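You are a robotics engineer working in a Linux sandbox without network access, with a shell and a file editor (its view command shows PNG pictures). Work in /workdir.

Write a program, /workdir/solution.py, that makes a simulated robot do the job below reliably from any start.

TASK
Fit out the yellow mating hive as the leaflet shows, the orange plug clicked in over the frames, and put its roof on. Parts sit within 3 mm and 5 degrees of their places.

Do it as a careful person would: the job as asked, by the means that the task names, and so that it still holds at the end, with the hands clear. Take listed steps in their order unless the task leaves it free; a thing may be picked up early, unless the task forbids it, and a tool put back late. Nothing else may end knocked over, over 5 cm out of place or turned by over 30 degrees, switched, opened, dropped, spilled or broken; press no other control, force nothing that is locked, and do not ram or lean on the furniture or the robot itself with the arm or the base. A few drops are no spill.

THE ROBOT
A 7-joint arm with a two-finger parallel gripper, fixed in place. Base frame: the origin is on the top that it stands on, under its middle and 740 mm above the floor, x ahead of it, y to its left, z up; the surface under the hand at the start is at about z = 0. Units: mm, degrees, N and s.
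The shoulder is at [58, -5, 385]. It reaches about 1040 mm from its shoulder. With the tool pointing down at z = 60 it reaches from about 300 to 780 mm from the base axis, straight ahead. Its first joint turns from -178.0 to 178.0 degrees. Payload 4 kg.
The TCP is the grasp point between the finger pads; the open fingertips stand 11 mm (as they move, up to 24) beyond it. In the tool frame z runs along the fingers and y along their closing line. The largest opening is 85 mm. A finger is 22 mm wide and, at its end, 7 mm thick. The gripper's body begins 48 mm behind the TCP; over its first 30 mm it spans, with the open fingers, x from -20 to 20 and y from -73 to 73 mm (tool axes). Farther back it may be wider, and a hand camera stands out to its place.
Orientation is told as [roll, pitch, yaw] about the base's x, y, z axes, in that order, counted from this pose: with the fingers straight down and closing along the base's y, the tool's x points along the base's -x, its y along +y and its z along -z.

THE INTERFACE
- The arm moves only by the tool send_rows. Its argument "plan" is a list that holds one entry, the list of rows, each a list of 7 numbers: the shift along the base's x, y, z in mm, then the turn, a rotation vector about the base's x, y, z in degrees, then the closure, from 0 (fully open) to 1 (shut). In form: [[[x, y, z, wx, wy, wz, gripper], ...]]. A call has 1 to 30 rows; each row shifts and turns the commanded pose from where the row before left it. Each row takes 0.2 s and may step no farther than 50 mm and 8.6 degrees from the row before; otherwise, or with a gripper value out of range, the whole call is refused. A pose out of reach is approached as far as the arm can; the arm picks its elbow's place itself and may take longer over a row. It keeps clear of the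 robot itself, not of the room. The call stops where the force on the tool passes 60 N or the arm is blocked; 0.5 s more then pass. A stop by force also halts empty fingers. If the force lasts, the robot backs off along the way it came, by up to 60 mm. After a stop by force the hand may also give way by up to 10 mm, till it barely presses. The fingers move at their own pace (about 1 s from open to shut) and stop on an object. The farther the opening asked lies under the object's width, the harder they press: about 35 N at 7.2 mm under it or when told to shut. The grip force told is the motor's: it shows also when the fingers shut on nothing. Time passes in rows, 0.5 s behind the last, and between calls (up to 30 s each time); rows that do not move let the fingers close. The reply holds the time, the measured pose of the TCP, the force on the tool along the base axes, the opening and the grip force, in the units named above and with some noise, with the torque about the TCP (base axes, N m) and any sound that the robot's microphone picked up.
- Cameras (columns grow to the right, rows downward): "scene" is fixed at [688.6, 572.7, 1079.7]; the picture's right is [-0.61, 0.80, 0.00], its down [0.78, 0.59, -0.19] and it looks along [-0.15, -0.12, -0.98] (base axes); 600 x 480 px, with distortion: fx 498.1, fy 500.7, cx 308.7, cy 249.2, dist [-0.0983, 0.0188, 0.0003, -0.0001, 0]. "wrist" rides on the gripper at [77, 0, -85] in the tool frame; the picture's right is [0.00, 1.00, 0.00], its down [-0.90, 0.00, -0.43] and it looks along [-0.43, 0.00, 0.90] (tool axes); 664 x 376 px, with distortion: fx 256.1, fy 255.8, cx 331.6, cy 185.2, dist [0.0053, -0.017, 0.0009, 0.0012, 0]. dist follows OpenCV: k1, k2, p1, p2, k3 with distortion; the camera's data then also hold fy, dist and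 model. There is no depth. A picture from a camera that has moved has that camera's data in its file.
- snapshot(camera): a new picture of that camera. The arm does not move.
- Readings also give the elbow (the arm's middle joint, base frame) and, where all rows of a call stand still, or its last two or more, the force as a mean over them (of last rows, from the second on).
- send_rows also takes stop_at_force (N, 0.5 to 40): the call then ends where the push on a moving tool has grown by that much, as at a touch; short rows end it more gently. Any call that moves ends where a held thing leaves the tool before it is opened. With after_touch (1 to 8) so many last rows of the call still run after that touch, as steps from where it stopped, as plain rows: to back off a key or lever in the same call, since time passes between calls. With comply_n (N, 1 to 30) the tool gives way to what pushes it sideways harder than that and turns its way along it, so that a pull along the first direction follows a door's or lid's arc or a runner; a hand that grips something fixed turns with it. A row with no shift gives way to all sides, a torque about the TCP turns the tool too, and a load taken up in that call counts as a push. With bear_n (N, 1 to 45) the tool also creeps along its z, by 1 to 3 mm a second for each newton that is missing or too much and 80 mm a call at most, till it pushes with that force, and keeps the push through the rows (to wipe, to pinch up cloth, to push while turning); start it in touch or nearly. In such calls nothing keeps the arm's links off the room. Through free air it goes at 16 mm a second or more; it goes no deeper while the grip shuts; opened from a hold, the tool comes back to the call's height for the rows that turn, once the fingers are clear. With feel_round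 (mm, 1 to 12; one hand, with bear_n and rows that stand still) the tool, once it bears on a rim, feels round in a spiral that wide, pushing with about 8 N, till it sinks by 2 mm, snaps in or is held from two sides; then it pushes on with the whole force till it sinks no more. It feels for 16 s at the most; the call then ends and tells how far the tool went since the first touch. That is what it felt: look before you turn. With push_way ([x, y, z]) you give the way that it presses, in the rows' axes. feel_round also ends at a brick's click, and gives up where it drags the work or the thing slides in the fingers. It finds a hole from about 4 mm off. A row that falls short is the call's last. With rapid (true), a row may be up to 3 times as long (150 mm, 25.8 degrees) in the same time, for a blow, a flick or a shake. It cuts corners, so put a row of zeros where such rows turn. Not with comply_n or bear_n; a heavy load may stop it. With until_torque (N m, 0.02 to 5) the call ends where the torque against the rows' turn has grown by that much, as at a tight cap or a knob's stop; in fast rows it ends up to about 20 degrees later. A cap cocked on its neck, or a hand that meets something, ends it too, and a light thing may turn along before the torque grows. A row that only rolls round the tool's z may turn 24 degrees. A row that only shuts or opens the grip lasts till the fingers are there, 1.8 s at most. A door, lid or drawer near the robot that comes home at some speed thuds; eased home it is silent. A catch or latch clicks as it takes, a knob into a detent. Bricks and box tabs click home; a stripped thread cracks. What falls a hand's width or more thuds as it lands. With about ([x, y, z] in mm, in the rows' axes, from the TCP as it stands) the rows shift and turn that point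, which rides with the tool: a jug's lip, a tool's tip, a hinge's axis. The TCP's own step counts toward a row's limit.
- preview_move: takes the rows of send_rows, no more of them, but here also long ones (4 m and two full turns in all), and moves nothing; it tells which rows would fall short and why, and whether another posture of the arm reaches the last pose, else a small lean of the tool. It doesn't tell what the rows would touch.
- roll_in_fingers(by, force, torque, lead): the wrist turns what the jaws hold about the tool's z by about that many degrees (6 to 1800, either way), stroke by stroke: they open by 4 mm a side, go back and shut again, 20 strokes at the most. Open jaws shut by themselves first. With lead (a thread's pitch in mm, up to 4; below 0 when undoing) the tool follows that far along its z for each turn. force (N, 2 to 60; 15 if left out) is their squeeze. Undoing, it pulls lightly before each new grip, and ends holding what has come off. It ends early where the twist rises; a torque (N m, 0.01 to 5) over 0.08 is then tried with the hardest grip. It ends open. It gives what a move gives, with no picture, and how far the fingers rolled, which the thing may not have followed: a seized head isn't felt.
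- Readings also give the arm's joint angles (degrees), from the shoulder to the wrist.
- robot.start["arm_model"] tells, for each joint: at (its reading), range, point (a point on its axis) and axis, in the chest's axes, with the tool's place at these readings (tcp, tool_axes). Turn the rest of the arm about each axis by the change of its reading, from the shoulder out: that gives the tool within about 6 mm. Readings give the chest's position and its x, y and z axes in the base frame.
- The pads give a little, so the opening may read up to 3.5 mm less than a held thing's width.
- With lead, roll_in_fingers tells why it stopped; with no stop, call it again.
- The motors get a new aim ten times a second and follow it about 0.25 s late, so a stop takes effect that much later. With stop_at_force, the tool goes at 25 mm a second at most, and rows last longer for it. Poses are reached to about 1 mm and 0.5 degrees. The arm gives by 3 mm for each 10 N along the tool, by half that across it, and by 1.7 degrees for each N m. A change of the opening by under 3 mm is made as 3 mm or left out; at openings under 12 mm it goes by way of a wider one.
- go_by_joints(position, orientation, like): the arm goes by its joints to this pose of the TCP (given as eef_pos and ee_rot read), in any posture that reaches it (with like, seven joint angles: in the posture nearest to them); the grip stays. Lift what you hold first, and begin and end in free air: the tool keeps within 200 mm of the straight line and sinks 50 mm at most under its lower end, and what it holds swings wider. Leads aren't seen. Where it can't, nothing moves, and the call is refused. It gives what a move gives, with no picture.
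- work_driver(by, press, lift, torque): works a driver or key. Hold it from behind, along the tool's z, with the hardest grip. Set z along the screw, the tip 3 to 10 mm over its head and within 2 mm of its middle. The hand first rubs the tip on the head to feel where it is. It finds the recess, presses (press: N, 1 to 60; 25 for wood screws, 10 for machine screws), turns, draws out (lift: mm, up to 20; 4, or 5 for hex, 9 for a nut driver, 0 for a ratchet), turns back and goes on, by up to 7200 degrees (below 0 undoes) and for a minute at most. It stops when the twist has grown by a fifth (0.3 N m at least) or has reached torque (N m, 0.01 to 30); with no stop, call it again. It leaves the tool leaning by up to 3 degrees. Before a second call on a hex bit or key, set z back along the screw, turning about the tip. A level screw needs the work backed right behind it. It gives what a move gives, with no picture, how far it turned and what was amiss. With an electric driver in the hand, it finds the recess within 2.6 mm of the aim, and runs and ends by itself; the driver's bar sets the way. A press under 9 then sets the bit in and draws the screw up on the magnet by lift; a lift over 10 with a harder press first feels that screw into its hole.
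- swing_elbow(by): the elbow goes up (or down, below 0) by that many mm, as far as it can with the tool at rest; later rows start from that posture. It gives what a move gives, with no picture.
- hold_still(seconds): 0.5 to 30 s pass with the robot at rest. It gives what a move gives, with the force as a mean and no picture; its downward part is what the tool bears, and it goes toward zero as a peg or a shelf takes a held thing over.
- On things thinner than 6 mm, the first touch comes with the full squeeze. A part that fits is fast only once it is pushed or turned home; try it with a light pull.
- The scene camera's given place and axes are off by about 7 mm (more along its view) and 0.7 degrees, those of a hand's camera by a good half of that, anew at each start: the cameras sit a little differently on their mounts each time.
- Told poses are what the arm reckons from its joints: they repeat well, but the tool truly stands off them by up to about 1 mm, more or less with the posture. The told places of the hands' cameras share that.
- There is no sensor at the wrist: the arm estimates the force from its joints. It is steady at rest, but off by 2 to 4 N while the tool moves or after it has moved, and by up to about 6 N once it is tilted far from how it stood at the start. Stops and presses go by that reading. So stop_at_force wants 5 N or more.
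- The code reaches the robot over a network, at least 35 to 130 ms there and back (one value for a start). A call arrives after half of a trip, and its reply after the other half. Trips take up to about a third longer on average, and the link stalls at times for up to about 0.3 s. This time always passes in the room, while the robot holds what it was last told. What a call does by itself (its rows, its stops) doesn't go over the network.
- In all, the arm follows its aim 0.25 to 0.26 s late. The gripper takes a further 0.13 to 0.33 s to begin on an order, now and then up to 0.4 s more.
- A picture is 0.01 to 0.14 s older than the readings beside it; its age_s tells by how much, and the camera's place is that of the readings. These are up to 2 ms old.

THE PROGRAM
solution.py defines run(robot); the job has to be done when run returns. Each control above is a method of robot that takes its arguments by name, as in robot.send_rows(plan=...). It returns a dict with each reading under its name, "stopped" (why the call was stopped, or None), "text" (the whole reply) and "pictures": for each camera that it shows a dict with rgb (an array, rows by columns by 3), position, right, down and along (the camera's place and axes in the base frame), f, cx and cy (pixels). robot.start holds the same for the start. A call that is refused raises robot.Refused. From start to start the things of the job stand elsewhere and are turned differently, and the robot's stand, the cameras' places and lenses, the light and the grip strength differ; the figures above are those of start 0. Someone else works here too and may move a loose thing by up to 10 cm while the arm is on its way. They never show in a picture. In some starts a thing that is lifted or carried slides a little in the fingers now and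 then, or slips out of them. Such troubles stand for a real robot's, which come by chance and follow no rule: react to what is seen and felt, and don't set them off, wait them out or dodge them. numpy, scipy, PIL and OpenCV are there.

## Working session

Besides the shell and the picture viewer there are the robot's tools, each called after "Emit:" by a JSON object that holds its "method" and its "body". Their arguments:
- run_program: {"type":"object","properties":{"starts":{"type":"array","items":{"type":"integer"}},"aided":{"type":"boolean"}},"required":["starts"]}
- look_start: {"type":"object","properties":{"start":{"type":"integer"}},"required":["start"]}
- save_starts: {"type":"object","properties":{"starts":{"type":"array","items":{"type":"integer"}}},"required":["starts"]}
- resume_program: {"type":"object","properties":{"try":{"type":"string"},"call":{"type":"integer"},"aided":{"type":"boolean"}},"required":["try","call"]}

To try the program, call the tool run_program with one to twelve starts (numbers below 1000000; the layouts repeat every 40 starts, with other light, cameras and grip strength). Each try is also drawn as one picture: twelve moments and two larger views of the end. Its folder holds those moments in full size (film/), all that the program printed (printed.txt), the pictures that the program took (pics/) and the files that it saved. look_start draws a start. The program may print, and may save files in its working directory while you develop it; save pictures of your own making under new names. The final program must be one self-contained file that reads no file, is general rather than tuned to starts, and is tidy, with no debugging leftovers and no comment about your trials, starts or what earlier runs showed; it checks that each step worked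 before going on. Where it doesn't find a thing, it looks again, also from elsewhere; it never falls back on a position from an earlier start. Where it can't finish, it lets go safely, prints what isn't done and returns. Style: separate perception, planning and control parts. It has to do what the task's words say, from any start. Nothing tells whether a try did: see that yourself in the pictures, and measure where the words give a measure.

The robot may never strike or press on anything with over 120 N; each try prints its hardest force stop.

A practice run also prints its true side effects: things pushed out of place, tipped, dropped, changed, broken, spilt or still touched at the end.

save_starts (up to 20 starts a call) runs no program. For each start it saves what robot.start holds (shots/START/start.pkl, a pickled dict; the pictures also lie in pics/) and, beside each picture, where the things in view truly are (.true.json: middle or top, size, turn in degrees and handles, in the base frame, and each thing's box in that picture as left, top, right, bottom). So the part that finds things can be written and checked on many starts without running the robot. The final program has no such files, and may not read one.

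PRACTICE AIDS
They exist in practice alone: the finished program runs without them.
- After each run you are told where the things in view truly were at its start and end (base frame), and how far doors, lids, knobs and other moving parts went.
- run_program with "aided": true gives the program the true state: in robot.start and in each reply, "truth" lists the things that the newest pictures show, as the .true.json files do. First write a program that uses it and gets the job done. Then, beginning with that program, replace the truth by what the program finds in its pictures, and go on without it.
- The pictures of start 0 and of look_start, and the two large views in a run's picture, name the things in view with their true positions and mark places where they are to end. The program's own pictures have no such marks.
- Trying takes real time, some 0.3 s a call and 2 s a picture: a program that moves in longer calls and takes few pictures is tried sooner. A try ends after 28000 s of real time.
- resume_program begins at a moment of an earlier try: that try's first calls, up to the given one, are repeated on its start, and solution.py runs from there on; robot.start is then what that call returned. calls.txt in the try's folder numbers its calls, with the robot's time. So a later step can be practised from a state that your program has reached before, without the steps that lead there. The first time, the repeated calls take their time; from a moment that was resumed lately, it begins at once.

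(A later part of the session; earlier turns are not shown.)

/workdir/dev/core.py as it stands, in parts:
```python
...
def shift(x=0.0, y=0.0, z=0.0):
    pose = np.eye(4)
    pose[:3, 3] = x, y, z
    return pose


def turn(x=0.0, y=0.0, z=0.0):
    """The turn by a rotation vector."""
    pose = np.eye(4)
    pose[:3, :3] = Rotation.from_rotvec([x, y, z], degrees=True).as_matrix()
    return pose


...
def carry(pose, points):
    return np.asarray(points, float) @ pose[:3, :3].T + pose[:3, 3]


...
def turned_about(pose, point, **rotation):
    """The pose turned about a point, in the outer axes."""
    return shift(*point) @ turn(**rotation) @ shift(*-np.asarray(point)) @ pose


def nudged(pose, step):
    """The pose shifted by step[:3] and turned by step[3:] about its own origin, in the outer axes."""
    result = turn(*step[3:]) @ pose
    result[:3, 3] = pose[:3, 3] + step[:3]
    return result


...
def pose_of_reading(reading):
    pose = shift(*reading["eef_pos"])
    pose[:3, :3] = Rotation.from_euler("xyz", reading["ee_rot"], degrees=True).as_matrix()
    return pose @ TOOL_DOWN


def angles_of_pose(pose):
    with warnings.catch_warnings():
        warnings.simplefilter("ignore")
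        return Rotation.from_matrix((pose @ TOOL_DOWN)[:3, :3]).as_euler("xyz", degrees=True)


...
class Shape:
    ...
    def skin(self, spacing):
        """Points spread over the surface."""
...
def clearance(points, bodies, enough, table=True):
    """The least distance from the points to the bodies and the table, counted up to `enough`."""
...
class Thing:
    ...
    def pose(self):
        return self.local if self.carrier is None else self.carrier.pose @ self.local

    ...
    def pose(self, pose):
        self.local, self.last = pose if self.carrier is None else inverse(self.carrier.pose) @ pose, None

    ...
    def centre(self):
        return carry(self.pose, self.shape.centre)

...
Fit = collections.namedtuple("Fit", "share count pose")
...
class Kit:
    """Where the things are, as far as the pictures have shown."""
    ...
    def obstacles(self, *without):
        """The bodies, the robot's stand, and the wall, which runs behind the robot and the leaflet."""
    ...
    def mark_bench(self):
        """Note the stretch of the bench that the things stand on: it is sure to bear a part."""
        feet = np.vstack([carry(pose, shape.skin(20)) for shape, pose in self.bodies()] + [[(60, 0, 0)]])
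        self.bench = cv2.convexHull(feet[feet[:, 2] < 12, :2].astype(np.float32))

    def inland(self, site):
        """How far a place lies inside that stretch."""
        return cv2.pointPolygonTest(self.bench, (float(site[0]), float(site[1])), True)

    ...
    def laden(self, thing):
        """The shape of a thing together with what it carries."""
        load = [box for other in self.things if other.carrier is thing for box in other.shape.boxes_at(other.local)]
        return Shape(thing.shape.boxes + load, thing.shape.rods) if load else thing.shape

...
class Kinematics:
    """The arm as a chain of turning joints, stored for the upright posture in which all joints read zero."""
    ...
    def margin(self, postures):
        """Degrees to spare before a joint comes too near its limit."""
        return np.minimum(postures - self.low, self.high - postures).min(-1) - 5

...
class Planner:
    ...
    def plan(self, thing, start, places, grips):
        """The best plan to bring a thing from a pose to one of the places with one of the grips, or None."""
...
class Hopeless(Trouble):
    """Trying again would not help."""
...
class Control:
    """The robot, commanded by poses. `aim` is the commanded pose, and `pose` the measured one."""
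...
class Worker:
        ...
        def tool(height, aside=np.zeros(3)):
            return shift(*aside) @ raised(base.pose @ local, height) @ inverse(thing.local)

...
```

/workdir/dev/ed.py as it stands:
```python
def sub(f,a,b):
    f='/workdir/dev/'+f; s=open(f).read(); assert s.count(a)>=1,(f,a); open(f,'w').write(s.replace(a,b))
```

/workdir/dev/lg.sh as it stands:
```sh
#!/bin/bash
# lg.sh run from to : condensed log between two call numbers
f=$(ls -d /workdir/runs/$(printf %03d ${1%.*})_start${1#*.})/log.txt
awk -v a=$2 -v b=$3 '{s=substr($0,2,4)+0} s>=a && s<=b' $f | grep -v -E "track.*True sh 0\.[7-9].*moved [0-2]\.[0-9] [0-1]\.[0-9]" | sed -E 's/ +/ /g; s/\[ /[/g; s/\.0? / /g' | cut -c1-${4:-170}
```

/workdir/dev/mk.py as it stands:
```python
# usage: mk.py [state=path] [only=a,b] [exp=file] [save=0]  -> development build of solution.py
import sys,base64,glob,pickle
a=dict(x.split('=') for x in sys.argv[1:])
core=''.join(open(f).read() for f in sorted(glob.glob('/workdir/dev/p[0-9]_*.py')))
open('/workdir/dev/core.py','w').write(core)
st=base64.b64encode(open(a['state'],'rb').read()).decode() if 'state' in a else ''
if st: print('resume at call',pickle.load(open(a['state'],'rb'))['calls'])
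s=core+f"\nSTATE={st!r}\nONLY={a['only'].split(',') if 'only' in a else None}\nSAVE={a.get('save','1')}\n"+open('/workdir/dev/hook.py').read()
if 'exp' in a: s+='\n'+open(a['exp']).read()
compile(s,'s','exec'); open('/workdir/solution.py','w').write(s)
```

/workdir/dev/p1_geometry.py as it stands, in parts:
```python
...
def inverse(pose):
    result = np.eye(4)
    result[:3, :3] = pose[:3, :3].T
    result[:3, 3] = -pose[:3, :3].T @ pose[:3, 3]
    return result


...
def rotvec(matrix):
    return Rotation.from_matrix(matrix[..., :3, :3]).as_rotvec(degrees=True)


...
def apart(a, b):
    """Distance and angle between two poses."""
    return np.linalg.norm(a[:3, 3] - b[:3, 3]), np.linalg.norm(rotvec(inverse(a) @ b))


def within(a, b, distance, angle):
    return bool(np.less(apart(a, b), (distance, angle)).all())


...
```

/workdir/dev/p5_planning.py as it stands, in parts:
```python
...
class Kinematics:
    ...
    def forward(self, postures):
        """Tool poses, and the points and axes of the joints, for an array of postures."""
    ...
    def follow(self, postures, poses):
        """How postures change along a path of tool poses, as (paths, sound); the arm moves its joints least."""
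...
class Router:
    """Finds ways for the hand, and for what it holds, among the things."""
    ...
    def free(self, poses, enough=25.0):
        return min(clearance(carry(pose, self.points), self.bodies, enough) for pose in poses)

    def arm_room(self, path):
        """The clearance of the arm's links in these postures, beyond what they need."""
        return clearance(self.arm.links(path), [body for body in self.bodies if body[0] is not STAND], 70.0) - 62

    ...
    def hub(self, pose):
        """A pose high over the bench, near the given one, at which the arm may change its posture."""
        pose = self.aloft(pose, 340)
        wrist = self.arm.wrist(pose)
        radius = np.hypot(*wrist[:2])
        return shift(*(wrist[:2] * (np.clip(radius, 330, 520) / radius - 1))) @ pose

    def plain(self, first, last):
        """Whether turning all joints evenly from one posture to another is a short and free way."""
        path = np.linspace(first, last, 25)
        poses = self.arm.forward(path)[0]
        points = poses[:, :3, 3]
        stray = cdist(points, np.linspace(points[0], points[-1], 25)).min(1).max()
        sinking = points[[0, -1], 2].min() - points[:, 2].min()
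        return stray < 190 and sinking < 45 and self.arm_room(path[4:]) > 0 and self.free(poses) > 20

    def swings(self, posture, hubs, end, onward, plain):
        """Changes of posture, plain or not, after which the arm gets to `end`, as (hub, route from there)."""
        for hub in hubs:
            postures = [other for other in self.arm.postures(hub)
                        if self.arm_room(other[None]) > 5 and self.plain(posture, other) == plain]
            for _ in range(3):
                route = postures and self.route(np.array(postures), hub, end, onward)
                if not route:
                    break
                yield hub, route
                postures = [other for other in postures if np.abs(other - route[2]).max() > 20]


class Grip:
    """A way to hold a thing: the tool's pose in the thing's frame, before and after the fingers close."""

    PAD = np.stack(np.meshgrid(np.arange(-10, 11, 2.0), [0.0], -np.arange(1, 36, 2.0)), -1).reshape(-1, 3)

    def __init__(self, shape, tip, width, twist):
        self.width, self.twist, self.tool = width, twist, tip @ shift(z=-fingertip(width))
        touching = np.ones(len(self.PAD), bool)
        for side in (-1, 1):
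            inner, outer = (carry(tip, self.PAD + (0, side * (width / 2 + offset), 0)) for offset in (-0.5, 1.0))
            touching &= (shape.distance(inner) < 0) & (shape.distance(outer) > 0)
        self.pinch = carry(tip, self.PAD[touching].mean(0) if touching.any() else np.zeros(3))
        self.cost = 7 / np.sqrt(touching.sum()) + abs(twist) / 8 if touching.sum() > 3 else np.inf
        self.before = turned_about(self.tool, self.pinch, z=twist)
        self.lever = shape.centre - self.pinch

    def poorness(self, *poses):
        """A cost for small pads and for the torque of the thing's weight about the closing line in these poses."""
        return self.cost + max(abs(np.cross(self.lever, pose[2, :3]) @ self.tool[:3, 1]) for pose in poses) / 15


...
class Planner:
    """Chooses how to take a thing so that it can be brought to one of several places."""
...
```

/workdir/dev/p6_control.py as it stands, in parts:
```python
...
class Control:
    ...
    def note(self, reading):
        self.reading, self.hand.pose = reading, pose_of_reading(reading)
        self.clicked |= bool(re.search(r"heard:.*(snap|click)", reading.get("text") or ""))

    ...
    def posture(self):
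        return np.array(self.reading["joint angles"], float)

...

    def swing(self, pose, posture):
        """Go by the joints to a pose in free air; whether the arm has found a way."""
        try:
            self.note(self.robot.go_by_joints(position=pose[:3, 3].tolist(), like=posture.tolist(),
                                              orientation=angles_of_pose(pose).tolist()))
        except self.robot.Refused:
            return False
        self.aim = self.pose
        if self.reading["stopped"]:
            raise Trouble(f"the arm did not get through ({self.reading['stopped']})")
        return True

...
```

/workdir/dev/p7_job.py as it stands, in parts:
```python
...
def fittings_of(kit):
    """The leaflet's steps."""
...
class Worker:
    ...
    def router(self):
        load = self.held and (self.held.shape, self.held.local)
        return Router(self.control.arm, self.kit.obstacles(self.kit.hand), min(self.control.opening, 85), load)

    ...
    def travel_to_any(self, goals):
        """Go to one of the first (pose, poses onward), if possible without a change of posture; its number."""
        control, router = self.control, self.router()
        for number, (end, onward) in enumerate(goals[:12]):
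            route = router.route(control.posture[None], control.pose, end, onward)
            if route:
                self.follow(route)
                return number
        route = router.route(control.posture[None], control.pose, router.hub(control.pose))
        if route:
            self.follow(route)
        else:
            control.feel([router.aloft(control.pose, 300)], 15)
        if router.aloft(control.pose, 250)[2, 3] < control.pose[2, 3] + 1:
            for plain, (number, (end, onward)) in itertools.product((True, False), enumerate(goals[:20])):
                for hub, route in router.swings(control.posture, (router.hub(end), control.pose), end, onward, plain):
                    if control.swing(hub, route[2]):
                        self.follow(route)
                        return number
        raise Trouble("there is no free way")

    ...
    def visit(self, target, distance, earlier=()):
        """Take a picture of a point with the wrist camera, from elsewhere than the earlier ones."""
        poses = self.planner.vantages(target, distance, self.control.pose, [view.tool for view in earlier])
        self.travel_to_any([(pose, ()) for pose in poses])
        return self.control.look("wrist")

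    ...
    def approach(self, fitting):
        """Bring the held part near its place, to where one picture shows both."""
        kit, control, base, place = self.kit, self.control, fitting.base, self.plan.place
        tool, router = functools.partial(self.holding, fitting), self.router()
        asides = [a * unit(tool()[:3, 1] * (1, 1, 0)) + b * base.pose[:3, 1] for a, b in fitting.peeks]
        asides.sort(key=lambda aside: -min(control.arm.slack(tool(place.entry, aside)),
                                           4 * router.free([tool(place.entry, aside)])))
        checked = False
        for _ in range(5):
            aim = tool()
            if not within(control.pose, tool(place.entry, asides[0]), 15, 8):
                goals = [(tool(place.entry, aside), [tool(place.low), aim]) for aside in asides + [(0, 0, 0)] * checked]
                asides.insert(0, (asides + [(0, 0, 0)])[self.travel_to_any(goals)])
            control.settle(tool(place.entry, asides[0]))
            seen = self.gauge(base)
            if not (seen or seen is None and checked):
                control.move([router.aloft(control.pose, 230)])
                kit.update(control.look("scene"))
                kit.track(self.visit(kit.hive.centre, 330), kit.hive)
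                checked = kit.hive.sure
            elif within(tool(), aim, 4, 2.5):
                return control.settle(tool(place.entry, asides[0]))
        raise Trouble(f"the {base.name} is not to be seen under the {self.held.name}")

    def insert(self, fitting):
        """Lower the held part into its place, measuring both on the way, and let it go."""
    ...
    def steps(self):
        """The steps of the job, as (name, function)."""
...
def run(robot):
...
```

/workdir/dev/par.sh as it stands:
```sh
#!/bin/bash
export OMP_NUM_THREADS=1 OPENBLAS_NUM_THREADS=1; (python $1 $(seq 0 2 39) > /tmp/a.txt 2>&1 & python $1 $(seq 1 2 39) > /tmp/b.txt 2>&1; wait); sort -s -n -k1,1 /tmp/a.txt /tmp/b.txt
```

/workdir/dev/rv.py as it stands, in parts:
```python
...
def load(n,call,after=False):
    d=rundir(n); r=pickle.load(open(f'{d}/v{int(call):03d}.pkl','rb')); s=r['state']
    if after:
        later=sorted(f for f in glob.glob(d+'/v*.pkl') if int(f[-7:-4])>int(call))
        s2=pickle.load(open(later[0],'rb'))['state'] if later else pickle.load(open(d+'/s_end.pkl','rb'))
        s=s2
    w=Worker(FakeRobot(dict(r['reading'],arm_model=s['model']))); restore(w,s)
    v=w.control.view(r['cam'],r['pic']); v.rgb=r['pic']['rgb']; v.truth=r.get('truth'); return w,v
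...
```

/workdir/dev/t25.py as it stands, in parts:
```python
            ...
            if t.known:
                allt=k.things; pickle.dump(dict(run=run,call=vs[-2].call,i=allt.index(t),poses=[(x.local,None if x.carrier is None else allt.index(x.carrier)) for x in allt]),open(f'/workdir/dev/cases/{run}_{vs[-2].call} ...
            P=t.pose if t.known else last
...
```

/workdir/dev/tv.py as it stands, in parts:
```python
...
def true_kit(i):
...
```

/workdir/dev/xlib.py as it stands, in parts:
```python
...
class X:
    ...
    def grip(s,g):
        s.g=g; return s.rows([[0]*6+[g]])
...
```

```bash
cd /workdir/dev; python - <<'E'
from ed import sub
sub('p7_job.py','''        checked = False
''','''        asides, checked = asides + [(0, 0, 0)], False
''')
sub('p7_job.py','''                goals = [(tool(place.entry, aside), [tool(place.low), aim]) for aside in asides + [(0, 0, 0)] * checked]
                asides.insert(0, (asides + [(0, 0, 0)])[self.travel_to_any(goals)])
''','''                goals = [(tool(place.entry, aside), [tool(place.low), aim]) for aside in asides]
                asides.insert(0, asides.pop(self.travel_to_any(goals)))
''')
E
cat > dry.py <<'E'
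# dry run of the whole job: ideal arm, perception replaced by the truth.  dry.py start[:seed] ...
from tv import *
import core, types
class Refused(Exception): pass
class Fake:
    Refused=Refused
    def __init__(s,r):
        s.start=r; s.K=Kinematics(r['arm_model'],np.array(r['chest position'])); s.q=np.array(r['joint angles'],float); s.T=pose_of_reading(r); s.w=85.; s.block=0; s.ev=[]; s.t=0; s.text=''
    def read(s): 
        t,s.text=s.text,''
        return {'eef_pos':s.T[:3,3].tolist(),'ee_rot':angles_of_pose(s.T).tolist(),'joint angles':s.q.tolist(),'gripper_width':s.w,'force':np.zeros(3),'stopped':None,'text':t}
    def send_rows(s,plan,**k):
        for r in plan[0]:
            assert np.linalg.norm(r[:3])<=50 and np.linalg.norm(r[3:6])<=8.6,r
            s.T=nudged(s.T,np.array(r[:6])); q,ok=s.K.approach(s.q[None],s.T,4); s.q=q[0]; s.t+=.2
            if not ok[0] or s.K.margin(s.q)<-5: s.ev.append('LIMIT'+str(s.q.round())) if not (s.ev and s.ev[-1].startswith('LIMIT')) else 0
            s.w=max(85*(1-r[6]),s.block)
        s.t+=.7; return s.read()
    def go_by_joints(s,position,orientation,like):
        like=np.array(like); p=s.W.router().plain(s.q,like)
        s.ev.append(('swing' if p else 'REFUSED')+('*' if s.W.held else ''))
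        if not p: raise Refused('no')
        s.q=like; s.T=pose_of_reading(dict(eef_pos=position,ee_rot=orientation)); s.t+=6; return s.read()
def track(s,v,t):
    t.sure|=v.tool is not None; return True
Kit.track=track; Kit.gauge=lambda s,v,t:True; Kit.learn=Kit.update=lambda *a,**k:None
Kit.find=lambda s,v,t,*a:Fit(1,100,t.pose); Kit.plausible=lambda *a:True
Control.look=lambda s,n:types.SimpleNamespace(tool=s.pose.copy() if n=='wrist' else None)
def survey(s):
    vs=[]
    for d in (300,240,240): vs.append(s.visit(s.kit.hive.centre,d,vs))
    s.kit.hive.sure=True; s.kit.mark_bench()
Worker.survey=survey
def press(s,most): s.clicked=True
Control.press=press
_pinch,_regain,_shunt,_lay,_let,_free=Worker.pinch,Worker.regain,Worker.shunt,Worker.lay_down,Worker.let_go,Worker.free
def pinch(s,t,p):
    R=s.control.robot; so=s.control.set_opening
    def o(x): R.block=p.grip.width if x==0 else 0; so(x)
    s.control.set_opening=o
    try: return _pinch(s,t,p)
    finally: del s.control.set_opening
def let(s,*a): s.control.robot.block=0; return _let(s,*a)
def regain(s,e):
    s.control.robot.ev.append(f'TROUBLE({e})'); _regain(s,e); s.control.robot.block=0
    if sum(x.startswith('TROUBLE') for x in s.control.robot.ev)>3: raise Hopeless('gave up')
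def shunt(s,f): s.control.robot.ev.append('shunt'); r=_shunt(s,f); s.control.robot.block=0; return r
def lay(s,*a): s.control.robot.ev.append('stage'); return _lay(s,*a)
Worker.pinch,Worker.regain,Worker.shunt,Worker.lay_down,Worker.let_go=pinch,regain,shunt,lay,let
def make(i,seed=0):
    k,K,r=true_kit(i); R=Fake(r); w=Worker(R); R.W=w; rng=np.random.default_rng([seed,i])
    for a,b in zip(w.kit.things[:9],k.things[:9]):
        if b.known: a.pose=b.pose
    if seed:
        w.kit.mark_bench()
        for t in (w.kit.hive,w.kit.feeder,w.kit.board,w.kit.roof,w.kit.gate,w.kit.plug,w.kit.rack):
            if t.known and rng.random()<.35:
                for _ in range(30):
                    P=shift(*carry(turn(z=rng.uniform(0,360)),(rng.uniform(20,100),0,0)))@turned_about(t.pose,t.centre,z=rng.uniform(-15,15))
                    c=carry(P,t.shape.centre)
                    if np.hypot(*c[:2])<max(np.hypot(*t.centre[:2])+10,600) and clearance(carry(P,w.kit.laden(t).skin(8)),w.kit.obstacles(t),20.,False)>15 and w.kit.inland(c)>min(30,w.kit.inland(t.centre)-30): t.pose=P; break
    return w,R
def go(w,R,tag):
    out=''; t0=time.time()
    for name,step in w.steps():
        t=getattr(w.kit,name.split()[-1],None)
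        if isinstance(t,Thing) and not t.known: t.carrier=w.kit.hive; f=[f for f in fittings_of(w.kit) if f.thing is t][0]; t.carrier,t.local,t.sure=f.base,f.seat,True; out+=f' |{name} unknown'; continue
        R.ev=[]; t1=time.time()
        try: step()
        except Trouble as e: out+=f' |{name} FAIL {e} {R.ev}'; break
        ev=[e for e in R.ev if e!='swing']
        if ev or time.time()-t1>20: out+=f' |{name} {" ".join(ev)} {time.time()-t1:.0f}s'
    print(f'{tag} [{time.time()-t0:.0f}s]',out,flush=True)
if __name__=='__main__':
    import os; seed=int(os.environ.get('SEED',0))
    for i in map(int,sys.argv[1:]): go(*make(i,seed),i)
E
python mk.py; export OMP_NUM_THREADS=1; time python dry.py 12 38
```

```text
12 [60s]  |gate stage LIMIT[ 62.  58. -91. 105.  58.  97. 175.] 10s |plug stage 26s
38 [171s]  |gate shunt stage 129s |plug stage 17s |roof REFUSED REFUSED REFUSED REFUSED TROUBLE(there is no free way) REFUSED TROUBLE(there is no free way) 10s
real	3m51.283s
user	3m49.191s
sys	0m0.144s
```

```bash
cd /workdir/dev; export OMP_NUM_THREADS=1; cat > t38.py <<'E'
from dry import *
import traceback,cProfile,pstats
w,R=make(12); sr=R.send_rows
def f(plan,**k):
    n=len(R.ev); q=R.q.copy(); r=sr(plan,**k)
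    if len(R.ev)>n: print([x.name for x in traceback.extract_stack()[-8:-1]],q,R.q,len(plan[0]))
    return r
R.send_rows=f
st=w.steps(); st[0][1](); st[1][1]()
w,R=make(38); st=w.steps(); st[0][1]()
cProfile.run('st[1][1]()','/tmp/prof'); pstats.Stats('/tmp/prof').sort_stats('cumtime').print_stats(22)
pickle.dump(w.kit.hive.pose,open('/tmp/h38.pkl','wb'))
E
python t38.py | cut -c1-170 | grep -v "^$" | sed 's#/workdir/dev/##'
```

```text
['bring', 'pinch', 'pinch', 'travel', 'travel_to_any', 'feel', 'send'] [ 67.29  73.53 -76.04 107.78  75.04  86.86 169.4 ] [ 60.05  54.34 -94.16 102.72  53.58 100.92 177.1
Tue Dec 29 11:30:46 2026    /tmp/prof
         198342685 function calls (198164245 primitive calls) in 186.489 seconds
   Ordered by: cumulative time
   List reduced from 370 to 22 due to restriction <22>
   ncalls  tottime  percall  cumtime  percall filename:lineno(function)
        1    0.000    0.000  186.505  186.505 {built-in method builtins.exec}
        1    0.000    0.000  186.505  186.505 <string>:1(<module>)
        1    0.000    0.000  186.505  186.505 core.py:2346(persist)
        4    0.000    0.000  186.505   46.626 core.py:2411(complete)
        3    0.000    0.000  186.505   62.168 core.py:2393(advance)
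       24    0.001    0.000  180.672    7.528 core.py:1703(choose)
        1    0.000    0.000  165.098  165.098 dry.py:47(shunt)
        1    0.000    0.000  165.098  165.098 core.py:2213(shunt)
        1    0.002    0.002  164.779  164.779 core.py:1769(shunt)
       23    0.022    0.001  138.241    6.010 core.py:1691(stage)
   268887   19.228    0.000  100.718    0.000 core.py:210(clearance)
     2413    0.306    0.000   93.353    0.039 core.py:1614(plan)
    60914    0.203    0.000   56.381    0.001 core.py:1396(hand_clearance)
    27350    0.097    0.000   56.364    0.002 core.py:1565(room)
    69573    0.056    0.000   51.992    0.001 {built-in method builtins.all}
     2382    0.237    0.000   47.932    0.020 core.py:1669(lodgings)
    48169    0.120    0.000   39.086    0.001 {built-in method builtins.any}
       46    0.132    0.003   39.066    0.849 core.py:1637(spread)
   511363    0.226    0.000   38.950    0.000 core.py:1687(<genexpr>)
   502349    1.144    0.000   38.730    0.000 core.py:63(within)
   524995    2.248    0.000   38.578    0.000 core.py:58(apart)
      158    0.004    0.000   35.833    0.227 core.py:1604(carrying)
```

```bash
cd /workdir/dev; export OMP_NUM_THREADS=1; python - <<'E'
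from ed import sub
sub('p1_geometry.py','''    return np.linalg.norm(a[:3, 3] - b[:3, 3]), np.linalg.norm(rotvec(inverse(a) @ b))
''','''    chord = np.linalg.norm(a[:3, :3] - b[:3, :3]) / np.sqrt(8)
    return np.linalg.norm(a[:3, 3] - b[:3, 3]), np.degrees(2 * np.arcsin(min(chord, 1.0)))
''')
sub('p1_geometry.py','''    return bool(np.less(apart(a, b), (distance, angle)).all())
''','''    gap = apart(a, b)
    return bool(gap[0] < distance and gap[1] < angle)
''')
E
python mk.py; cat > t38.py <<'E'
from dry import *
import traceback
w,R=make(38); w.kit.hive.pose=pickle.load(open('/tmp/h38.pkl','rb'))
def dev(arm,a,b):
    q=a+(b-a)*np.linspace(0,1,30)[:,None]; T=arm.forward(q)[0][:,:3,3]; A,B=T[0],T[-1]
    s=np.clip((T-A)@(B-A)/((B-A)@(B-A)+1e-9),0,1); return round(np.linalg.norm(T-A-s[:,None]*(B-A),axis=1).max()), round(min(A[2],B[2])-T[:,2].min()), round(w.router().arm_room(q))
g=R.go_by_joints
def f(position,orientation,like):
    print([x.name for x in traceback.extract_stack()[-7:-2]],R.T[:3,3].round(),R.q.round(),np.round(position),np.round(like),dev(R.K,R.q,np.array(like))); return g(position,orientation,like)
R.go_by_joints=f
go(w,R,38)
E
python t38.py | cut -c1-250
```

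```text
['bring', 'pinch', 'pinch', 'travel', 'travel_to_any'] [-26. 285. 319.] [ 76.  22. -49. 108.  21.  74. 186.] [ 18. 306. 359.] [ 83.   7.   0. 111. -15.  69. -62.] (20, 0, 8)
['bring', 'pinch', 'pinch', 'travel', 'travel_to_any'] [-26. 285. 319.] [ 76.  22. -49. 108.  21.  74. 186.] [ 18. 306. 359.] [ 32.  15. -62. 109.  -2.  67. -78.] (6, 0, 8)
['bring', 'pinch', 'pinch', 'travel', 'travel_to_any'] [-26. 285. 319.] [ 76.  22. -49. 108.  21.  74. 186.] [ 18. 306. 359.] [  23.   35.  -91.  109.   20.   70. -106.] (9, 2, 8)
['bring', 'pinch', 'pinch', 'travel', 'travel_to_any'] [-26. 285. 319.] [ 76.  22. -49. 108.  21.  74. 186.] [-26. 285. 319.] [  67.   29.  -67.  108. -151.  -78.   -4.] (380, 6, 8)
['bring', 'pinch', 'pinch', 'travel', 'travel_to_any'] [-26. 285. 319.] [ 76.  22. -49. 108.  21.  74. 186.] [-26. 285. 319.] [  62.   49.  -92.  108. -137.  -93.  -26.] (402, 12, 8)
['bring', 'pinch', 'pinch', 'travel', 'travel_to_any'] [-26. 285. 319.] [ 76.  22. -49. 108.  21.  74. 186.] [ 18. 306. 359.] [ 24.  25. -80. 109.  10.  67.  88.] (5, 0, 8)
['bring', 'pinch', 'pinch', 'travel', 'travel_to_any'] [241. 308. 364.] [ -8.  27. -78. 105.  14.  65.  68.] [230. 362. 362.] [  92.   37.    0.   85.   37.   97. -141.] (65, 63, 1)
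['bring', 'pinch', 'pinch', 'travel', 'travel_to_any'] [241. 308. 364.] [ -8.  27. -78. 105.  14.  65.  68.] [230. 362. 362.] [  78.   40.  -23.   85. -135. -104.   30.] (356, 15, 1)
['bring', 'pinch', 'pinch', 'travel', 'travel_to_any'] [241. 308. 364.] [ -8.  27. -78. 105.  14.  65.  68.] [230. 362. 362.] [  78.   40.  -23.   85.   45.  104. -150.] (48, 46, 1)
['bring', 'pinch', 'pinch', 'travel', 'travel_to_any'] [607. 394. 366.] [ 17.  36. -31.  77.  25.  43. -12.] [637. 381. 363.] [ 82.  48.  62.  86. -13.  27. -39.] (114, 111, 8)
['bring', 'pinch', 'pinch', 'travel', 'travel_to_any'] [607. 394. 366.] [ 17.  36. -31.  77.  25.  43. -12.] [607. 394. 366.] [ 60.  37.  47.  79. -45.  49.  36.] (70, 63, 8)
['bring', 'pinch', 'pinch', 'travel', 'travel_to_any'] [607. 394. 366.] [ 17.  36. -31.  77.  25.  43. -12.] [607. 394. 366.] [ 72.  51.  80.  79. -72.  68.  48.] (158, 132, 8)
['bring', 'pinch', 'pinch', 'travel', 'travel_to_any'] [607. 394. 366.] [ 17.  36. -31.  77.  25.  43. -12.] [630. 399. 362.] [  52.   38.    0.   86. -108.  -45.   74.] (197, 0, 8)
['bring', 'pinch', 'pinch', 'travel', 'travel_to_any'] [607. 394. 366.] [ 17.  36. -31.  77.  25.  43. -12.] [607. 394. 366.] [ 68.  44.  65.  79. -60.  58.  44.] (112, 98, 8)
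38 [76s]  |gate LIMIT[ 85.  36. -41. 113.  32.  59. 175.] REFUSED REFUSED REFUSED REFUSED REFUSED TROUBLE(there is no free way) LIMIT[ 76.  22. -49. 108.  21.  74. 186.] stage 22s |plug stage REFUSED REFUSED REFUSED TROUBLE(there is no free way) 20s 
```

```bash
cd /workdir/dev; export OMP_NUM_THREADS=1; python - <<'E'
from ed import sub
s=open('p5_planning.py').read(); a=s.index('    def plain(self'); b=s.index('class Grip:')
s=s[:a]+'''    def plain(self, first, last):
        """Whether turning all joints evenly from one posture to another keeps the tool near its line, and free."""
        path = np.linspace(first, last, 20)
        poses = self.arm.forward(path)[0]
        points = poses[:, :3, 3]
        stray = cdist(points, np.linspace(points[0], points[-1], 20)).min(1).max()
        sinking = points[[0, -1], 2].min() - points[:, 2].min()
        return stray < 180 and sinking < 40 and self.arm.margin(last) > 0 \\
            and self.arm_room(path) > min(self.arm_room(path[:1]) - 3, 0) \\
            and self.free(poses) > min(self.free(poses[:1]) - 3, 20)

    def stations(self, first, last):
        """Postures after `first`, up to `last`, with plain turns of the joints between them; or None."""
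        for count in (2, 3, 5):
            postures = np.linspace(first, last, count)
            poses = self.arm.forward(postures)[0]
            poses[:, :3, 3] = np.linspace(poses[0, :3, 3], poses[-1, :3, 3], count)
            postures = [self.arm.approach(posture[None], pose, 6)[0][0] for posture, pose in zip(postures, poses)]
            if all(map(self.plain, postures, postures[1:])):
                return postures[1:]
        return None

    def swings(self, posture, hubs, end, onward):
        """Changes of posture after which the arm gets to `end`, as (stations, route from the last of them)."""
        for hub in hubs:
            postures = [other for other in self.arm.postures(hub) if self.arm_room(other[None]) > 5]
            while postures and (route := self.route(np.array(postures), hub, end, onward)):
                stations = self.stations(posture, route[2])
                if stations:
                    yield stations, route
                postures = [other for other in postures if np.abs(other - route[2]).max() > 20]


'''+s[b:]
s=s.replace("np.clip(radius, 330, 520)","np.clip(radius, 400, 520)")
open('p5_planning.py','w').write(s)
sub('p7_job.py','''            for plain, (number, (end, onward)) in itertools.product((True, False), enumerate(goals[:20])):
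                for hub, route in router.swings(control.posture, (router.hub(end), control.pose), end, onward, plain):
                    if control.swing(hub, route[2]):
                        self.follow(route)
                        return number
''','''            for number, (end, onward) in enumerate(goals[:20]):
                for stations, route in router.swings(control.posture, (router.hub(end), control.pose), end, onward):
                    if all(map(control.swing, stations)):
                        self.follow(route)
                        return number
''')
sub('p6_control.py','''    def swing(self, pose, posture):
        """Go by the joints to a pose in free air; whether the arm has found a way."""
''','''    def swing(self, posture):
        """Go by the joints to a posture in free air; whether the arm has found a way."""
        pose = self.arm.forward(posture[None])[0][0]
''')
sub('dry.py','''            if not ok[0] or s.K.margin(s.q)<-5: s.ev.append('LIMIT'+str(s.q.round())) if not (s.ev and s.ev[-1].startswith('LIMIT')) else 0
''','''            if not ok[0] or s.K.margin(s.q)<-5:
                if not (s.ev and s.ev[-1].startswith('LIMIT')): s.ev.append('LIMIT'+str(s.q.round())+''.join(x.name[:6]+'.' for x in traceback.extract_stack()[-6:-3]))
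                for _ in range(30): s.q=s.K.approach(np.clip(s.q,s.K.low+2,s.K.high-2)[None],s.T,2)[0][0]
''')
sub('dry.py','import core, types','import core, types, traceback')
E
python mk.py; python t38.py | tail -1 | cut -c1-350
```

```text
38 [68s]  |gate LIMIT[ 85.  36. -41. 113.  32.  59. 175.]pinch.travel.travel. stage 12s |plug stage 20s |roof TROUBLE(there is no free way) TROUBLE(there is no free way) 12s
```

```bash
cd /workdir/dev; export OMP_NUM_THREADS=1; cat > t38.py <<'E'
from dry import *
import traceback
w,R=make(38); w.kit.hive.pose=pickle.load(open('/tmp/h38.pkl','rb')); k=w.kit; k.mark_bench(); k.hive.sure=True
for f in fittings_of(k)[:-1]: f.thing.carrier,f.thing.local,f.thing.sure=f.base,f.seat,True
R.q=np.array([17.,36,-31,77,25,43,-12]); R.T=R.K.forward(R.q[None])[0][0]; w.control.note(R.read()); w.control.aim=w.control.pose
st=Router.stations; pl=Router.plain
def stations(s,a,b):
    r=st(s,a,b); print('stations',a.round(),b.round(),r and len(r)); return r
def plain(s,a,b):
    r=pl(s,a,b)
    if not r:
        path=np.linspace(a,b,20); P=s.arm.forward(path)[0]; p=P[:,:3,3]
        print('   ',b.round(),round(cdist(p,np.linspace(p[0],p[-1],20)).min(1).max()),round(p[[0,-1],2].min()-p[:,2].min()),round(s.arm_room(path)),round(s.free(P)))
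    return r
Router.stations=stations; Router.plain=plain
ch=Planner.choose
def choose(s,*a):
    p=ch(s,*a); T=p.start@p.grip.tool; print('plan',p.cost,p.grip.twist,T[:3,2],len(p.onward)); return p
Planner.choose=choose
w.steps()[-1][1](); print(R.ev)
E
python t38.py | cut -c1-250 | head -50
```

```text
plan 4.19198324245036 0 [ 0.76 -0.04 -0.64] 19
plan 5.392904219331385 0 [ 0.82 -0.04 -0.57] 19
    [  52.   38.    0.   86. -108.  -45.   74.] 197 0 8 25
    [-13.  50. -62. 107. -27. -20.  49.] 78 17 -44 25
    [-13.  50. -62. 107. -27. -20.  49.] 17 1 -44 25
stations [ 17.  36. -31.  77.  25.  43. -12.] [  52.   38.    0.   86. -108.  -45.   74.] None
plan 5.5884212687128505 24 [ 0.64 -0.03 -0.77] 16
['TROUBLE(there is no free way)', 'TROUBLE(there is no free way)']
```

```bash
cd /workdir/dev; cp core.py /tmp/core_dry.py; nohup ./par.sh dry.py > /tmp/dry0.txt 2>&1 &
sleep 2; echo started
```

```text
started
```

Emit:
{"method": "run_program", "body": {"starts": [12,38,20], "aided": true}}

```text
start 12: the program ran to its end; ended at 939 s after 639 calls; force stops 0; side effects: none; picture: runs/023_start12/film.png
truly, at the start (base frame, mm): yellow mating hive middle [480.0, 381.0, 57.0], turned 12.0 degrees; little comb frame middle [296.0, 554.0, 51.0], turned -178.0 degrees; little comb frame middle [256.0, 553.0, 51.0], turned -178.0 degrees; little comb frame middle [216.0, 552.0, 51.0], turned -178.0 degrees; little comb frame middle [176.0, 551.0, 51.0], turned -178.0 degrees; white queen excluder middle [138.0, 549.0, 55.0], turned -178.0 degrees; red entrance gate middle [-25.0, 485.0, 3.0], turned 88.0 degrees; blue bee feeder middle [296.0, 321.0, 45.0], turned 179.0 degrees; plywood crown board middle [772.0, 194.0, 12.0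], turned -68.0 degrees; tin hive roof middle [811.0, 531.0, 31.0], turned -174.0 degrees; orange cell plug middle [116.0, 320.0, 14.0], turned -95.0 degrees; slotted frame holder middle [200.0, 551.0, 15.0], turned -178.0 degrees; wooden plug rest middle [230.0, 295.0, 12.0], turned 180.0 degrees
truly, at the end (base frame, mm): yellow mating hive middle [480.0, 382.0, 57.0], turned 12.0 degrees; tin hive roof middle [479.0, 396.0, 133.0], turned -168.0 degrees; wooden plug rest middle [230.0, 295.0, 12.0], turned 180.0 degrees; hive leaflet middle [383.0, 84.0, 133.0], turned 170.0 degrees; slotted frame holder middle [200.0, 551.0, 15.0], turned -178.0 degrees
[186  289s] TROUBLE the feeder does not go in
[639  939s] END cpu 133 shots 98

start 38: the program ran to its end; ended at 784 s after 540 calls; force stops 0; side effects: none; picture: runs/023_start38/film.png
truly, at the start (base frame, mm): yellow mating hive middle [510.0, 508.0, 57.0], turned -78.0 degrees; little comb frame middle [252.0, 518.0, 51.0], turned 170.0 degrees; little comb frame middle [213.0, 525.0, 51.0], turned 170.0 degrees; little comb frame middle [173.0, 532.0, 51.0], turned 170.0 degrees; little comb frame middle [134.0, 539.0, 51.0], turned 170.0 degrees; white queen excluder middle [96.0, 545.0, 55.0], turned 170.0 degrees; red entrance gate middle [1.0, 287.0, 3.0], turned 105.0 degrees; blue bee feeder middle [355.0, 277.0, 45.0], turned -114.0 degrees; plywood crown board middle [773.0, 235.0, 12.0], turned -37.0 degrees; tin hive roof middle [785.0, 529.0, 31.0], turned -3.0 degrees; orange cell plug middle [247.0, 395.0, 14.0], turned 127.0 degrees; wooden plug rest middle [180.0, 295.0, 12.0], turned 180.0 degrees; hive leaflet middle [393.0, 71.0, 133.0], turned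 172.0 degrees; slotted frame holder middle [157.0, 534.0, 15.0], turned 170.0 degrees
truly, at the end (base frame, mm): yellow mating hive middle [485.0, 482.0, 57.0], turned -55.0 degrees; tin hive roof middle [497.0, 490.0, 133.0], turned 125.0 degrees
[ 18   37s]  > shunt gate
[540  784s] END cpu 113 shots 87

start 20: the program ran to its end; ended at 594 s after 356 calls; force stops 0; side effects: none; picture: runs/023_start20/film.png
truly, at the start (base frame, mm): yellow mating hive middle [413.0, -456.0, 57.0], turned 102.0 degrees; little comb frame middle [548.0, -258.0, 51.0], turned 96.0 degrees; little comb frame middle [544.0, -218.0, 51.0], turned 96.0 degrees; little comb frame middle [540.0, -179.0, 51.0], turned 96.0 degrees; little comb frame middle [536.0, -139.0, 51.0], turned 96.0 degrees; white queen excluder middle [532.0, -101.0, 55.0], turned 96.0 degrees; red entrance gate middle [586.0, 36.0, 3.0], turned 22.0 degrees; blue bee feeder middle [334.0, -13.0, 45.0], turned -76.0 degrees; plywood crown board middle [264.0, -803.0, 12.0], turned -60.0 degrees; tin hive roof middle [506.0, -759.0, 31.0], turned 90.0 degrees; orange cell plug middle [479.0, 14.0, 14.0], turned 153.0 degrees; hive leaflet middle [98.0, -412.0, 133.0], turned 87.0 degrees; wooden plug rest middle [295.0, -180.0, 12.0], turned 90.0 degrees
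truly, at the end (base frame, mm): yellow mating hive middle [412.0, -456.0, 57.0], turned 102.0 degrees; little comb frame middle [548.0, -258.0, 51.0], turned 96.0 degrees; little comb frame middle [544.0, -218.0, 51.0], turned 96.0 degrees; little comb frame middle [540.0, -179.0, 51.0], turned 96.0 degrees; little comb frame middle [536.0, -139.0, 51.0], turned 96.0 degrees; white queen excluder middle [389.0, -418.0, 60.0], turned 102.0 degrees; red entrance gate middle [491.0, -493.0, 52.0], turned 102.0 degrees; blue bee feeder middle [381.0, -383.0, 57.0], turned -78.0 degrees; plywood crown board middle [264.0, -803.0, 12.0], turned -60.0 degrees; tin hive roof middle [506.0, -759.0, 31.0], turned 90.0 degrees; orange cell plug middle [479.0, 14.0, 14.0], turned 153.0 degrees; wooden plug rest middle [295.0, -180.0, 12.0], turned 90.0 degrees; hive leaflet middle [98.0, -412.0, 133.0], turned 87.0 degrees; slotted frame holder middle [539.0, -163.0, 15.0], turned 96.0 degrees
[109  155s] TROUBLE it slipped out of the fingers
[112  156s]  > hunt feeder
[192  269s] TROUBLE it slipped out of the fingers
[195  271s]  > hunt excluder
[226  326s] TROUBLE the excluder could not be gripped
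[229  328s]  > hunt excluder
[294  454s] TROUBLE the excluder is not to be seen
[297  457s]  > hunt excluder
[355  579s]  > free excluder
Stopped: the excluder cannot be got at. Not done: excluder, frame 1, frame 2, frame 3, frame 4, check of the inside, crown board, plug, roof.
[356  594s] END cpu 151 shots 76
```

```bash
cd /workdir/dev; ./lg.sh 23.20 165 300 190 | grep -v -E "track (rack|leaflet|plug|crown|roof|feeder)"; ./lg.sh 23.12 130 190 190
```

```text
[165 231s] == excluder cpu 46
[167 232s] plan excluder cost 3.4 w8 gc1.5 tw0 open 26/20 way [0 0 1.] tilt 1->0 entry 114 (2.1s)
[167 232s] > pinch excluder
[171 243s] track frame 4 W True sh 0.60 n 177 moved 1.2 1.4 local [59.4 0.7 94.1 -0.2 -0.4 -0.4] TRUE[-0.3 -1.5 0.2] 
[179 252s] set_opening width 8 F [1.8, -0.5, -1.3] 
[180 254s] > insert excluder
[188 262s] gauge excluder True pick 0 sh 0.93 dpart [0.7 0.2 0.1 -0.2 -0 -0.1] in hive [41.7 0 222.8 -0.3 -0.2 -0.3] TRUE[0.3 -1.8 -0.2] 
[192 265s] ! send_rows {'stop_at_force': 8} stopped in row 17: the held thing left the tool [] F [1.7, -0.1, 0.5] z 159.7
[192 269s] TROUBLE it slipped out of the fingers
[192 269s] > doubt excluder
[195 271s] > hunt excluder
[195 271s] > examine 
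[205 282s] seek frame 2 sh 0.71 n 205 at [545.1 -218.5 52.2] up [-0.01, 0.02, 1.0] TRUE[-1.1 0.5 -1.2] (3.3s)
[205 282s] seek excluder sh 0.86 n 147 at [135.9 -191.4 81.2] up [0.28, 0.3, 0.91] TRUE[253.1 -226.6 -21.2] (1.9s)
[205 282s] seek frame 2 sh 0.71 n 205 at [545.1 -218.5 52.2] up [-0.01, 0.02, 1.0] TRUE[-1.1 0.5 -1.2] (2.9s)
[205 282s] plan excluder cost 5 w8 gc1.5 tw0 open 16/20 way [0.1 -0.4 1 ] tilt 24->0 entry 114 (3.3s)
[205 282s] > pinch excluder
[210 308s] track excluder W True sh 0.50 n 134 moved 1.5 5.5 TRUE[253.6 -225.2 -21 ] 
[212 309s] plan excluder cost 7.4 w8 gc2.1 tw0 open 13.0/20 way [0.1 -0.4 1 ] tilt 25->0 entry 114 (2.2s)
[212 309s] > pinch excluder
[216 315s] track excluder W None sh 0.41 n 71 moved 0 0 TRUE[253.6 -225.2 -21 ] 
[224 324s] set_opening width 0 F [0.8, 0.7, -1.1] 
[226 326s] > doubt excluder
[226 326s] TROUBLE the excluder could not be gripped
[229 328s] > hunt excluder
[229 328s] > examine 
[232 331s] track hive W None sh 0.00 n 0 moved 0 0 TRUE[-0.6 -0.1 -0.1] 
[238 341s] track hive W None sh 0.00 n 0 moved 0 0 TRUE[1 -0.3 0.1] 
[238 341s] seek excluder none (1.6s)
[241 349s] seek excluder none (1.8s)
[245 360s] track hive W True sh 0.84 n 107 moved 3 1.8 TRUE[1 2.2 -0.2] 
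[245 360s] seek excluder none (2.4s)
[248 366s] > examine 
[252 370s] track hive W None sh 0.00 n 0 moved 0 0 TRUE[1 2.2 -0.2] 
[256 378s] track hive W None sh 0.00 n 0 moved 0 0 TRUE[1 2.2 -0.2] 
[260 384s] track hive W True sh 0.66 n 361 moved 1.9 0.4 TRUE[1.1 0.3 -0 ] 
[260 384s] seek excluder none (1.6s)
[264 391s] track hive W None sh 0.00 n 0 moved 0 0 TRUE[1.1 0.3 -0 ] 
[264 391s] seek excluder none (2.2s)
[268 398s] track hive W True sh 0.66 n 368 moved 0.4 0 TRUE[1.2 -0.1 -0 ] 
[268 398s] seek excluder none (2.1s)
[270 401s] find excluder S sh 0.47 n 92 [606.5 190.2 3.1] (3.3s)
[273 408s] find excluder W sh 0.68 n 40 [704.3 -111.9 3.1] 
[273 408s] > inspect excluder
[276 414s] find excluder W sh 0.04 n 228 [722.5 -186.5 3.1] 
[279 420s] find excluder W sh 0.57 n 79 [602.5 -207.3 3.1] (2.0s)
[283 429s] find excluder W sh 0.21 n 154 [403.2 -221.4 62.1] (3.2s)
[287 438s] find excluder W sh 0.49 n 145 [783.3 -207.5 3.1] (3.7s)
[291 447s] find excluder W sh 0.44 n 73 [733.7 -465.5 62.2] (2.5s)
[294 454s] find excluder W sh 0.31 n 55 [228.2 -472.4 3.1] 
[294 454s] TROUBLE the excluder is not to be seen
[297 457s] > hunt excluder
[297 457s] > examine 
[131 215s] gauge feeder True pick 0 sh 0.88 dpart [-2.9 -0 -0.4 0 1.8 -0.1] in hive [82 0.8 11.2 -2.9 0 179.6] TRUE[-2.3 -0 -0.1] 
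[134 218s] gauge feeder True pick 0 sh 0.89 dpart [2.8 0.1 0.5 0 -1.7 0.1] in hive [79.6 1.3 21.6 0 -0.2 179.9] TRUE[0.1 -0.3 -0.5] 
[134 218s] track hive W True sh 0.68 n 480 moved 0.3 0.1 TRUE[-0.7 -0.2 -0.6] 
[140 224s] gauge feeder True pick 0 sh 0.94 dpart [0.2 0.1 0 0 -0.1 0 ] in hive [78 -0.7 97 0.2 0.2 179.9] TRUE[-0.6 0 -0.8] 
[147 237s] gauge feeder True pick 0 sh 0.85 dpart [-3.1 -0.1 -0.4 -0 1.8 -0.1] in hive [81.5 -0.1 11.5 -2.8 -0.3 179.7] TRUE[-1.5 0.1 -0.1] 
[150 240s] gauge feeder True pick 0 sh 0.90 dpart [2.8 0.3 0.5 0.1 -1.7 0.2] in hive [78 -0.5 21.8 0.3 -0.6 180 ] TRUE[-0 0.3 -0.6] 
[150 240s] track hive W True sh 0.65 n 540 moved 0.2 0 TRUE[-0.6 -0.2 -0.6] 
[156 246s] gauge feeder True pick 0 sh 0.93 dpart [0.2 -0.1 0 -0 -0.1 -0 ] in hive [78.4 0.8 97.2 -0.3 -0.2 179.9] TRUE[-0.5 -0.2 -0 ] 
[161 254s] ! send_rows {'stop_at_force': 7} stopped in row 18: touch [] F [-2.0, -2.6, -0.8] z 111.1
[163 259s] gauge feeder True pick 0 sh 0.87 dpart [-2.9 -0.3 -0.6 -0.1 1.8 -0.1] in hive [81.7 -0.1 11.6 -2.9 0 179.8] TRUE[-1.8 -1.1 -0 ] 
[166 262s] gauge feeder True pick 0 sh 0.88 dpart [3.3 0.1 0.7 0 -2 0.1] in hive [77 -0.9 23.4 0.6 0.2 179.9] TRUE[-0.2 0 -0.4] 
[166 262s] track hive W True sh 0.66 n 538 moved 0.2 0.1 TRUE[-0.8 -0.5 -0.9] 
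[172 268s] gauge feeder True pick 0 sh 0.95 dpart [-0.3 0 -0 0 0.2 0 ] in hive [77.7 0.2 97.5 0.3 0.3 180 ] TRUE[-0.3 -0 -0.6] 
[179 281s] gauge feeder True pick 0 sh 0.88 dpart [-3.1 0.1 -0.3 0.1 1.8 -0.1] in hive [82 0.1 11.8 -2.6 0 179.8] TRUE[-2.1 -0.4 -0.4] 
[183 285s] gauge feeder True pick 0 sh 0.86 dpart [2.7 0.1 0.4 0 -1.6 0 ] in hive [78.3 0.9 21.4 0.2 -0.4 179.9] TRUE[-0.3 -0.3 -0.5] 
[183 285s] track hive W True sh 0.66 n 522 moved 0.5 0 TRUE[-0.7 -0.5 -0.7] 
[186 289s] TROUBLE the feeder does not go in
[187 291s] > lay_down 
```

```bash
cat /tmp/dry0.txt | cut -c1-260; sort -n /tmp/a.txt /tmp/b.txt | wc -l
```

```text
0 [52s]  |gate stage 7s
1 [99s]  |plug stage 64s
2 [63s]  |gate stage 6s |crown board stage 18s
3 [32s]  |gate stage 9s
4 [63s]  |gate stage 8s |plug TROUBLE(there is no free way) stage 36s
5 [29s]  |roof LIMIT[ 37.  57.   8.  70.  73.  -8. -75.]travel.follow.move. 2s
6 [31s]  |gate stage 11s
7 [22s] 
8 [25s] 
9 [53s]  |gate swing* swing* swing* swing* 3s |plug stage 30s
10 [69s]  |plug stage 47s
11 [45s]  |plug stage 19s
12 [58s]  |gate stage LIMIT[ 62.  58. -91. 105.  58.  97. 175.]pinch.travel.travel. 11s |plug stage 29s
13 [178s]  |gate stage 10s |plug FAIL gave up ['TROUBLE(there is no free way)', 'TROUBLE(there is no free way)', 'TROUBLE(there is no free way)', 'TROUBLE(there is no free way)']
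14 [63s]  |gate stage 8s |plug stage 38s
15 [79s]  |gate stage 19s |crown board stage 14s |plug stage 26s
16 [71s]  |plug FAIL gave up ['TROUBLE(there is no free way)', 'TROUBLE(there is no free way)', 'TROUBLE(there is no free way)', 'TROUBLE(there is no free way)']
17 [114s]  |gate shunt stage 71s |frame 4 shunt 27s
18 [71s]  |gate stage 13s |crown board stage 12s |plug stage TROUBLE(there is no free way) 24s
19 [42s]  |gate stage 14s
20 [62s]  |gate stage 13s |plug stage 26s
21 [30s] 
22 [37s]  |gate stage 14s
23 [59s]  |gate stage 18s |plug stage 21s
24 [33s] 
25 [34s]  |gate stage 7s |crown board stage 7s
26 [35s] 
27 [46s]  |gate stage 12s |plug stage 17s
28 [30s]  |gate unknown
29 [74s]  |gate stage 10s |plug stage 45s
30 [63s]  |gate stage 7s |crown board stage 11s |plug stage 29s
31 [81s]  |gate FAIL gave up ['shunt', 'stage', 'TROUBLE(there is no free way)', 'TROUBLE(there is no free way)', 'TROUBLE(there is no free way)', 'TROUBLE(there is no free way)']
32 [58s]  |gate stage 8s |plug stage TROUBLE(there is no free way) 30s
33 [27s]  |gate FAIL gave up ['stage', 'TROUBLE(there is no free way)', 'TROUBLE(there is no free way)', 'TROUBLE(there is no free way)', 'TROUBLE(there is no free way)']
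34 [83s]  |gate stage 10s |plug stage 38s
35 [54s]  |gate stage 8s |crown board stage 13s |plug stage 20s
36 [46s]  |plug stage 18s
37 [20s] 
38 [148s]  |gate shunt stage 112s |plug stage 17s |roof TROUBLE(there is no free way) 6s
39 [30s]  |gate stage 11s
40
```

```bash
cd /workdir/dev; ./lg.sh 23.20 297 356 170 | grep -E "seek|find|>|clear|rake|plan" ; ./lg.sh 23.20 100 135 170 | grep -E "seek|find|>|clear|rake|plan|gauge|!"; export OMP_NUM_THREADS=1; python rv.py 23.20 1 2 - 0 198r 201r 205r 356r 2>&1 | tail -1; ls ../runs/023_start20/v{19,20}*
```

```text
[297 457s] > hunt excluder
[297 457s] > examine 
[309 480s] seek excluder none (1.7s)
[313 488s] seek excluder none (1.9s)
[316 495s] seek excluder none (2.3s)
[319 502s] > examine 
[331 522s] seek excluder none (1.6s)
[336 530s] seek excluder none (1.8s)
[340 535s] seek excluder none (2.6s)
[342 539s] find excluder S sh 0.47 n 88 [601.3 -1087.7 3.1] (3.6s)
[346 555s] find excluder W sh 0.25 n 52 [443.1 -231.1 62.2] (3.8s)
[351 571s] find excluder W sh 0.79 n 33 [105 -126.9 3.1] (2.9s)
[351 571s] > inspect excluder
[355 579s] find excluder W sh 0.72 n 102 [69.9 -246.3 3.1] 
[355 579s] plan excluder None 
[355 579s] plan excluder None 
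[355 579s] > free excluder
[355 579s] clear_away excluder None 
[355 579s] rake None (2.6s)
[109 153s] ! send_rows {} stopped in row 8: the held thing left the tool [] F [-0.3, -0.3, -3.2] z 165.6
[109 155s] > doubt feeder
[112 156s] > hunt feeder
[112 156s] > examine 
[121 168s] seek feeder sh 0.93 n 429 at [302.4 -29.8 45.2] up [-0.0, 0.0, 1.0] TRUE[-0.4 -1.2 -0.2] (2.5s)
[121 168s] plan feeder cost 2.7 w12 gc0.8 tw0 open 30/24 way [0 0 1.] tilt 30->30 entry 116 (5.4s)
[121 168s] > pinch feeder
[135 194s] > insert feeder
FileNotFoundError: [Errno 2] No such file or directory: '/workdir/runs/023_start20/v201.pkl'
../runs/023_start20/v195.pkl
../runs/023_start20/v198.pkl
../runs/023_start20/v202.pkl
../runs/023_start20/v205.pkl
```

```bash
cd /workdir/dev; export OMP_NUM_THREADS=1; python rv.py 23.20 1 2 - 0 198r 202r 205r 355r 2>&1 | tail -1
```

```text
(no output)
```

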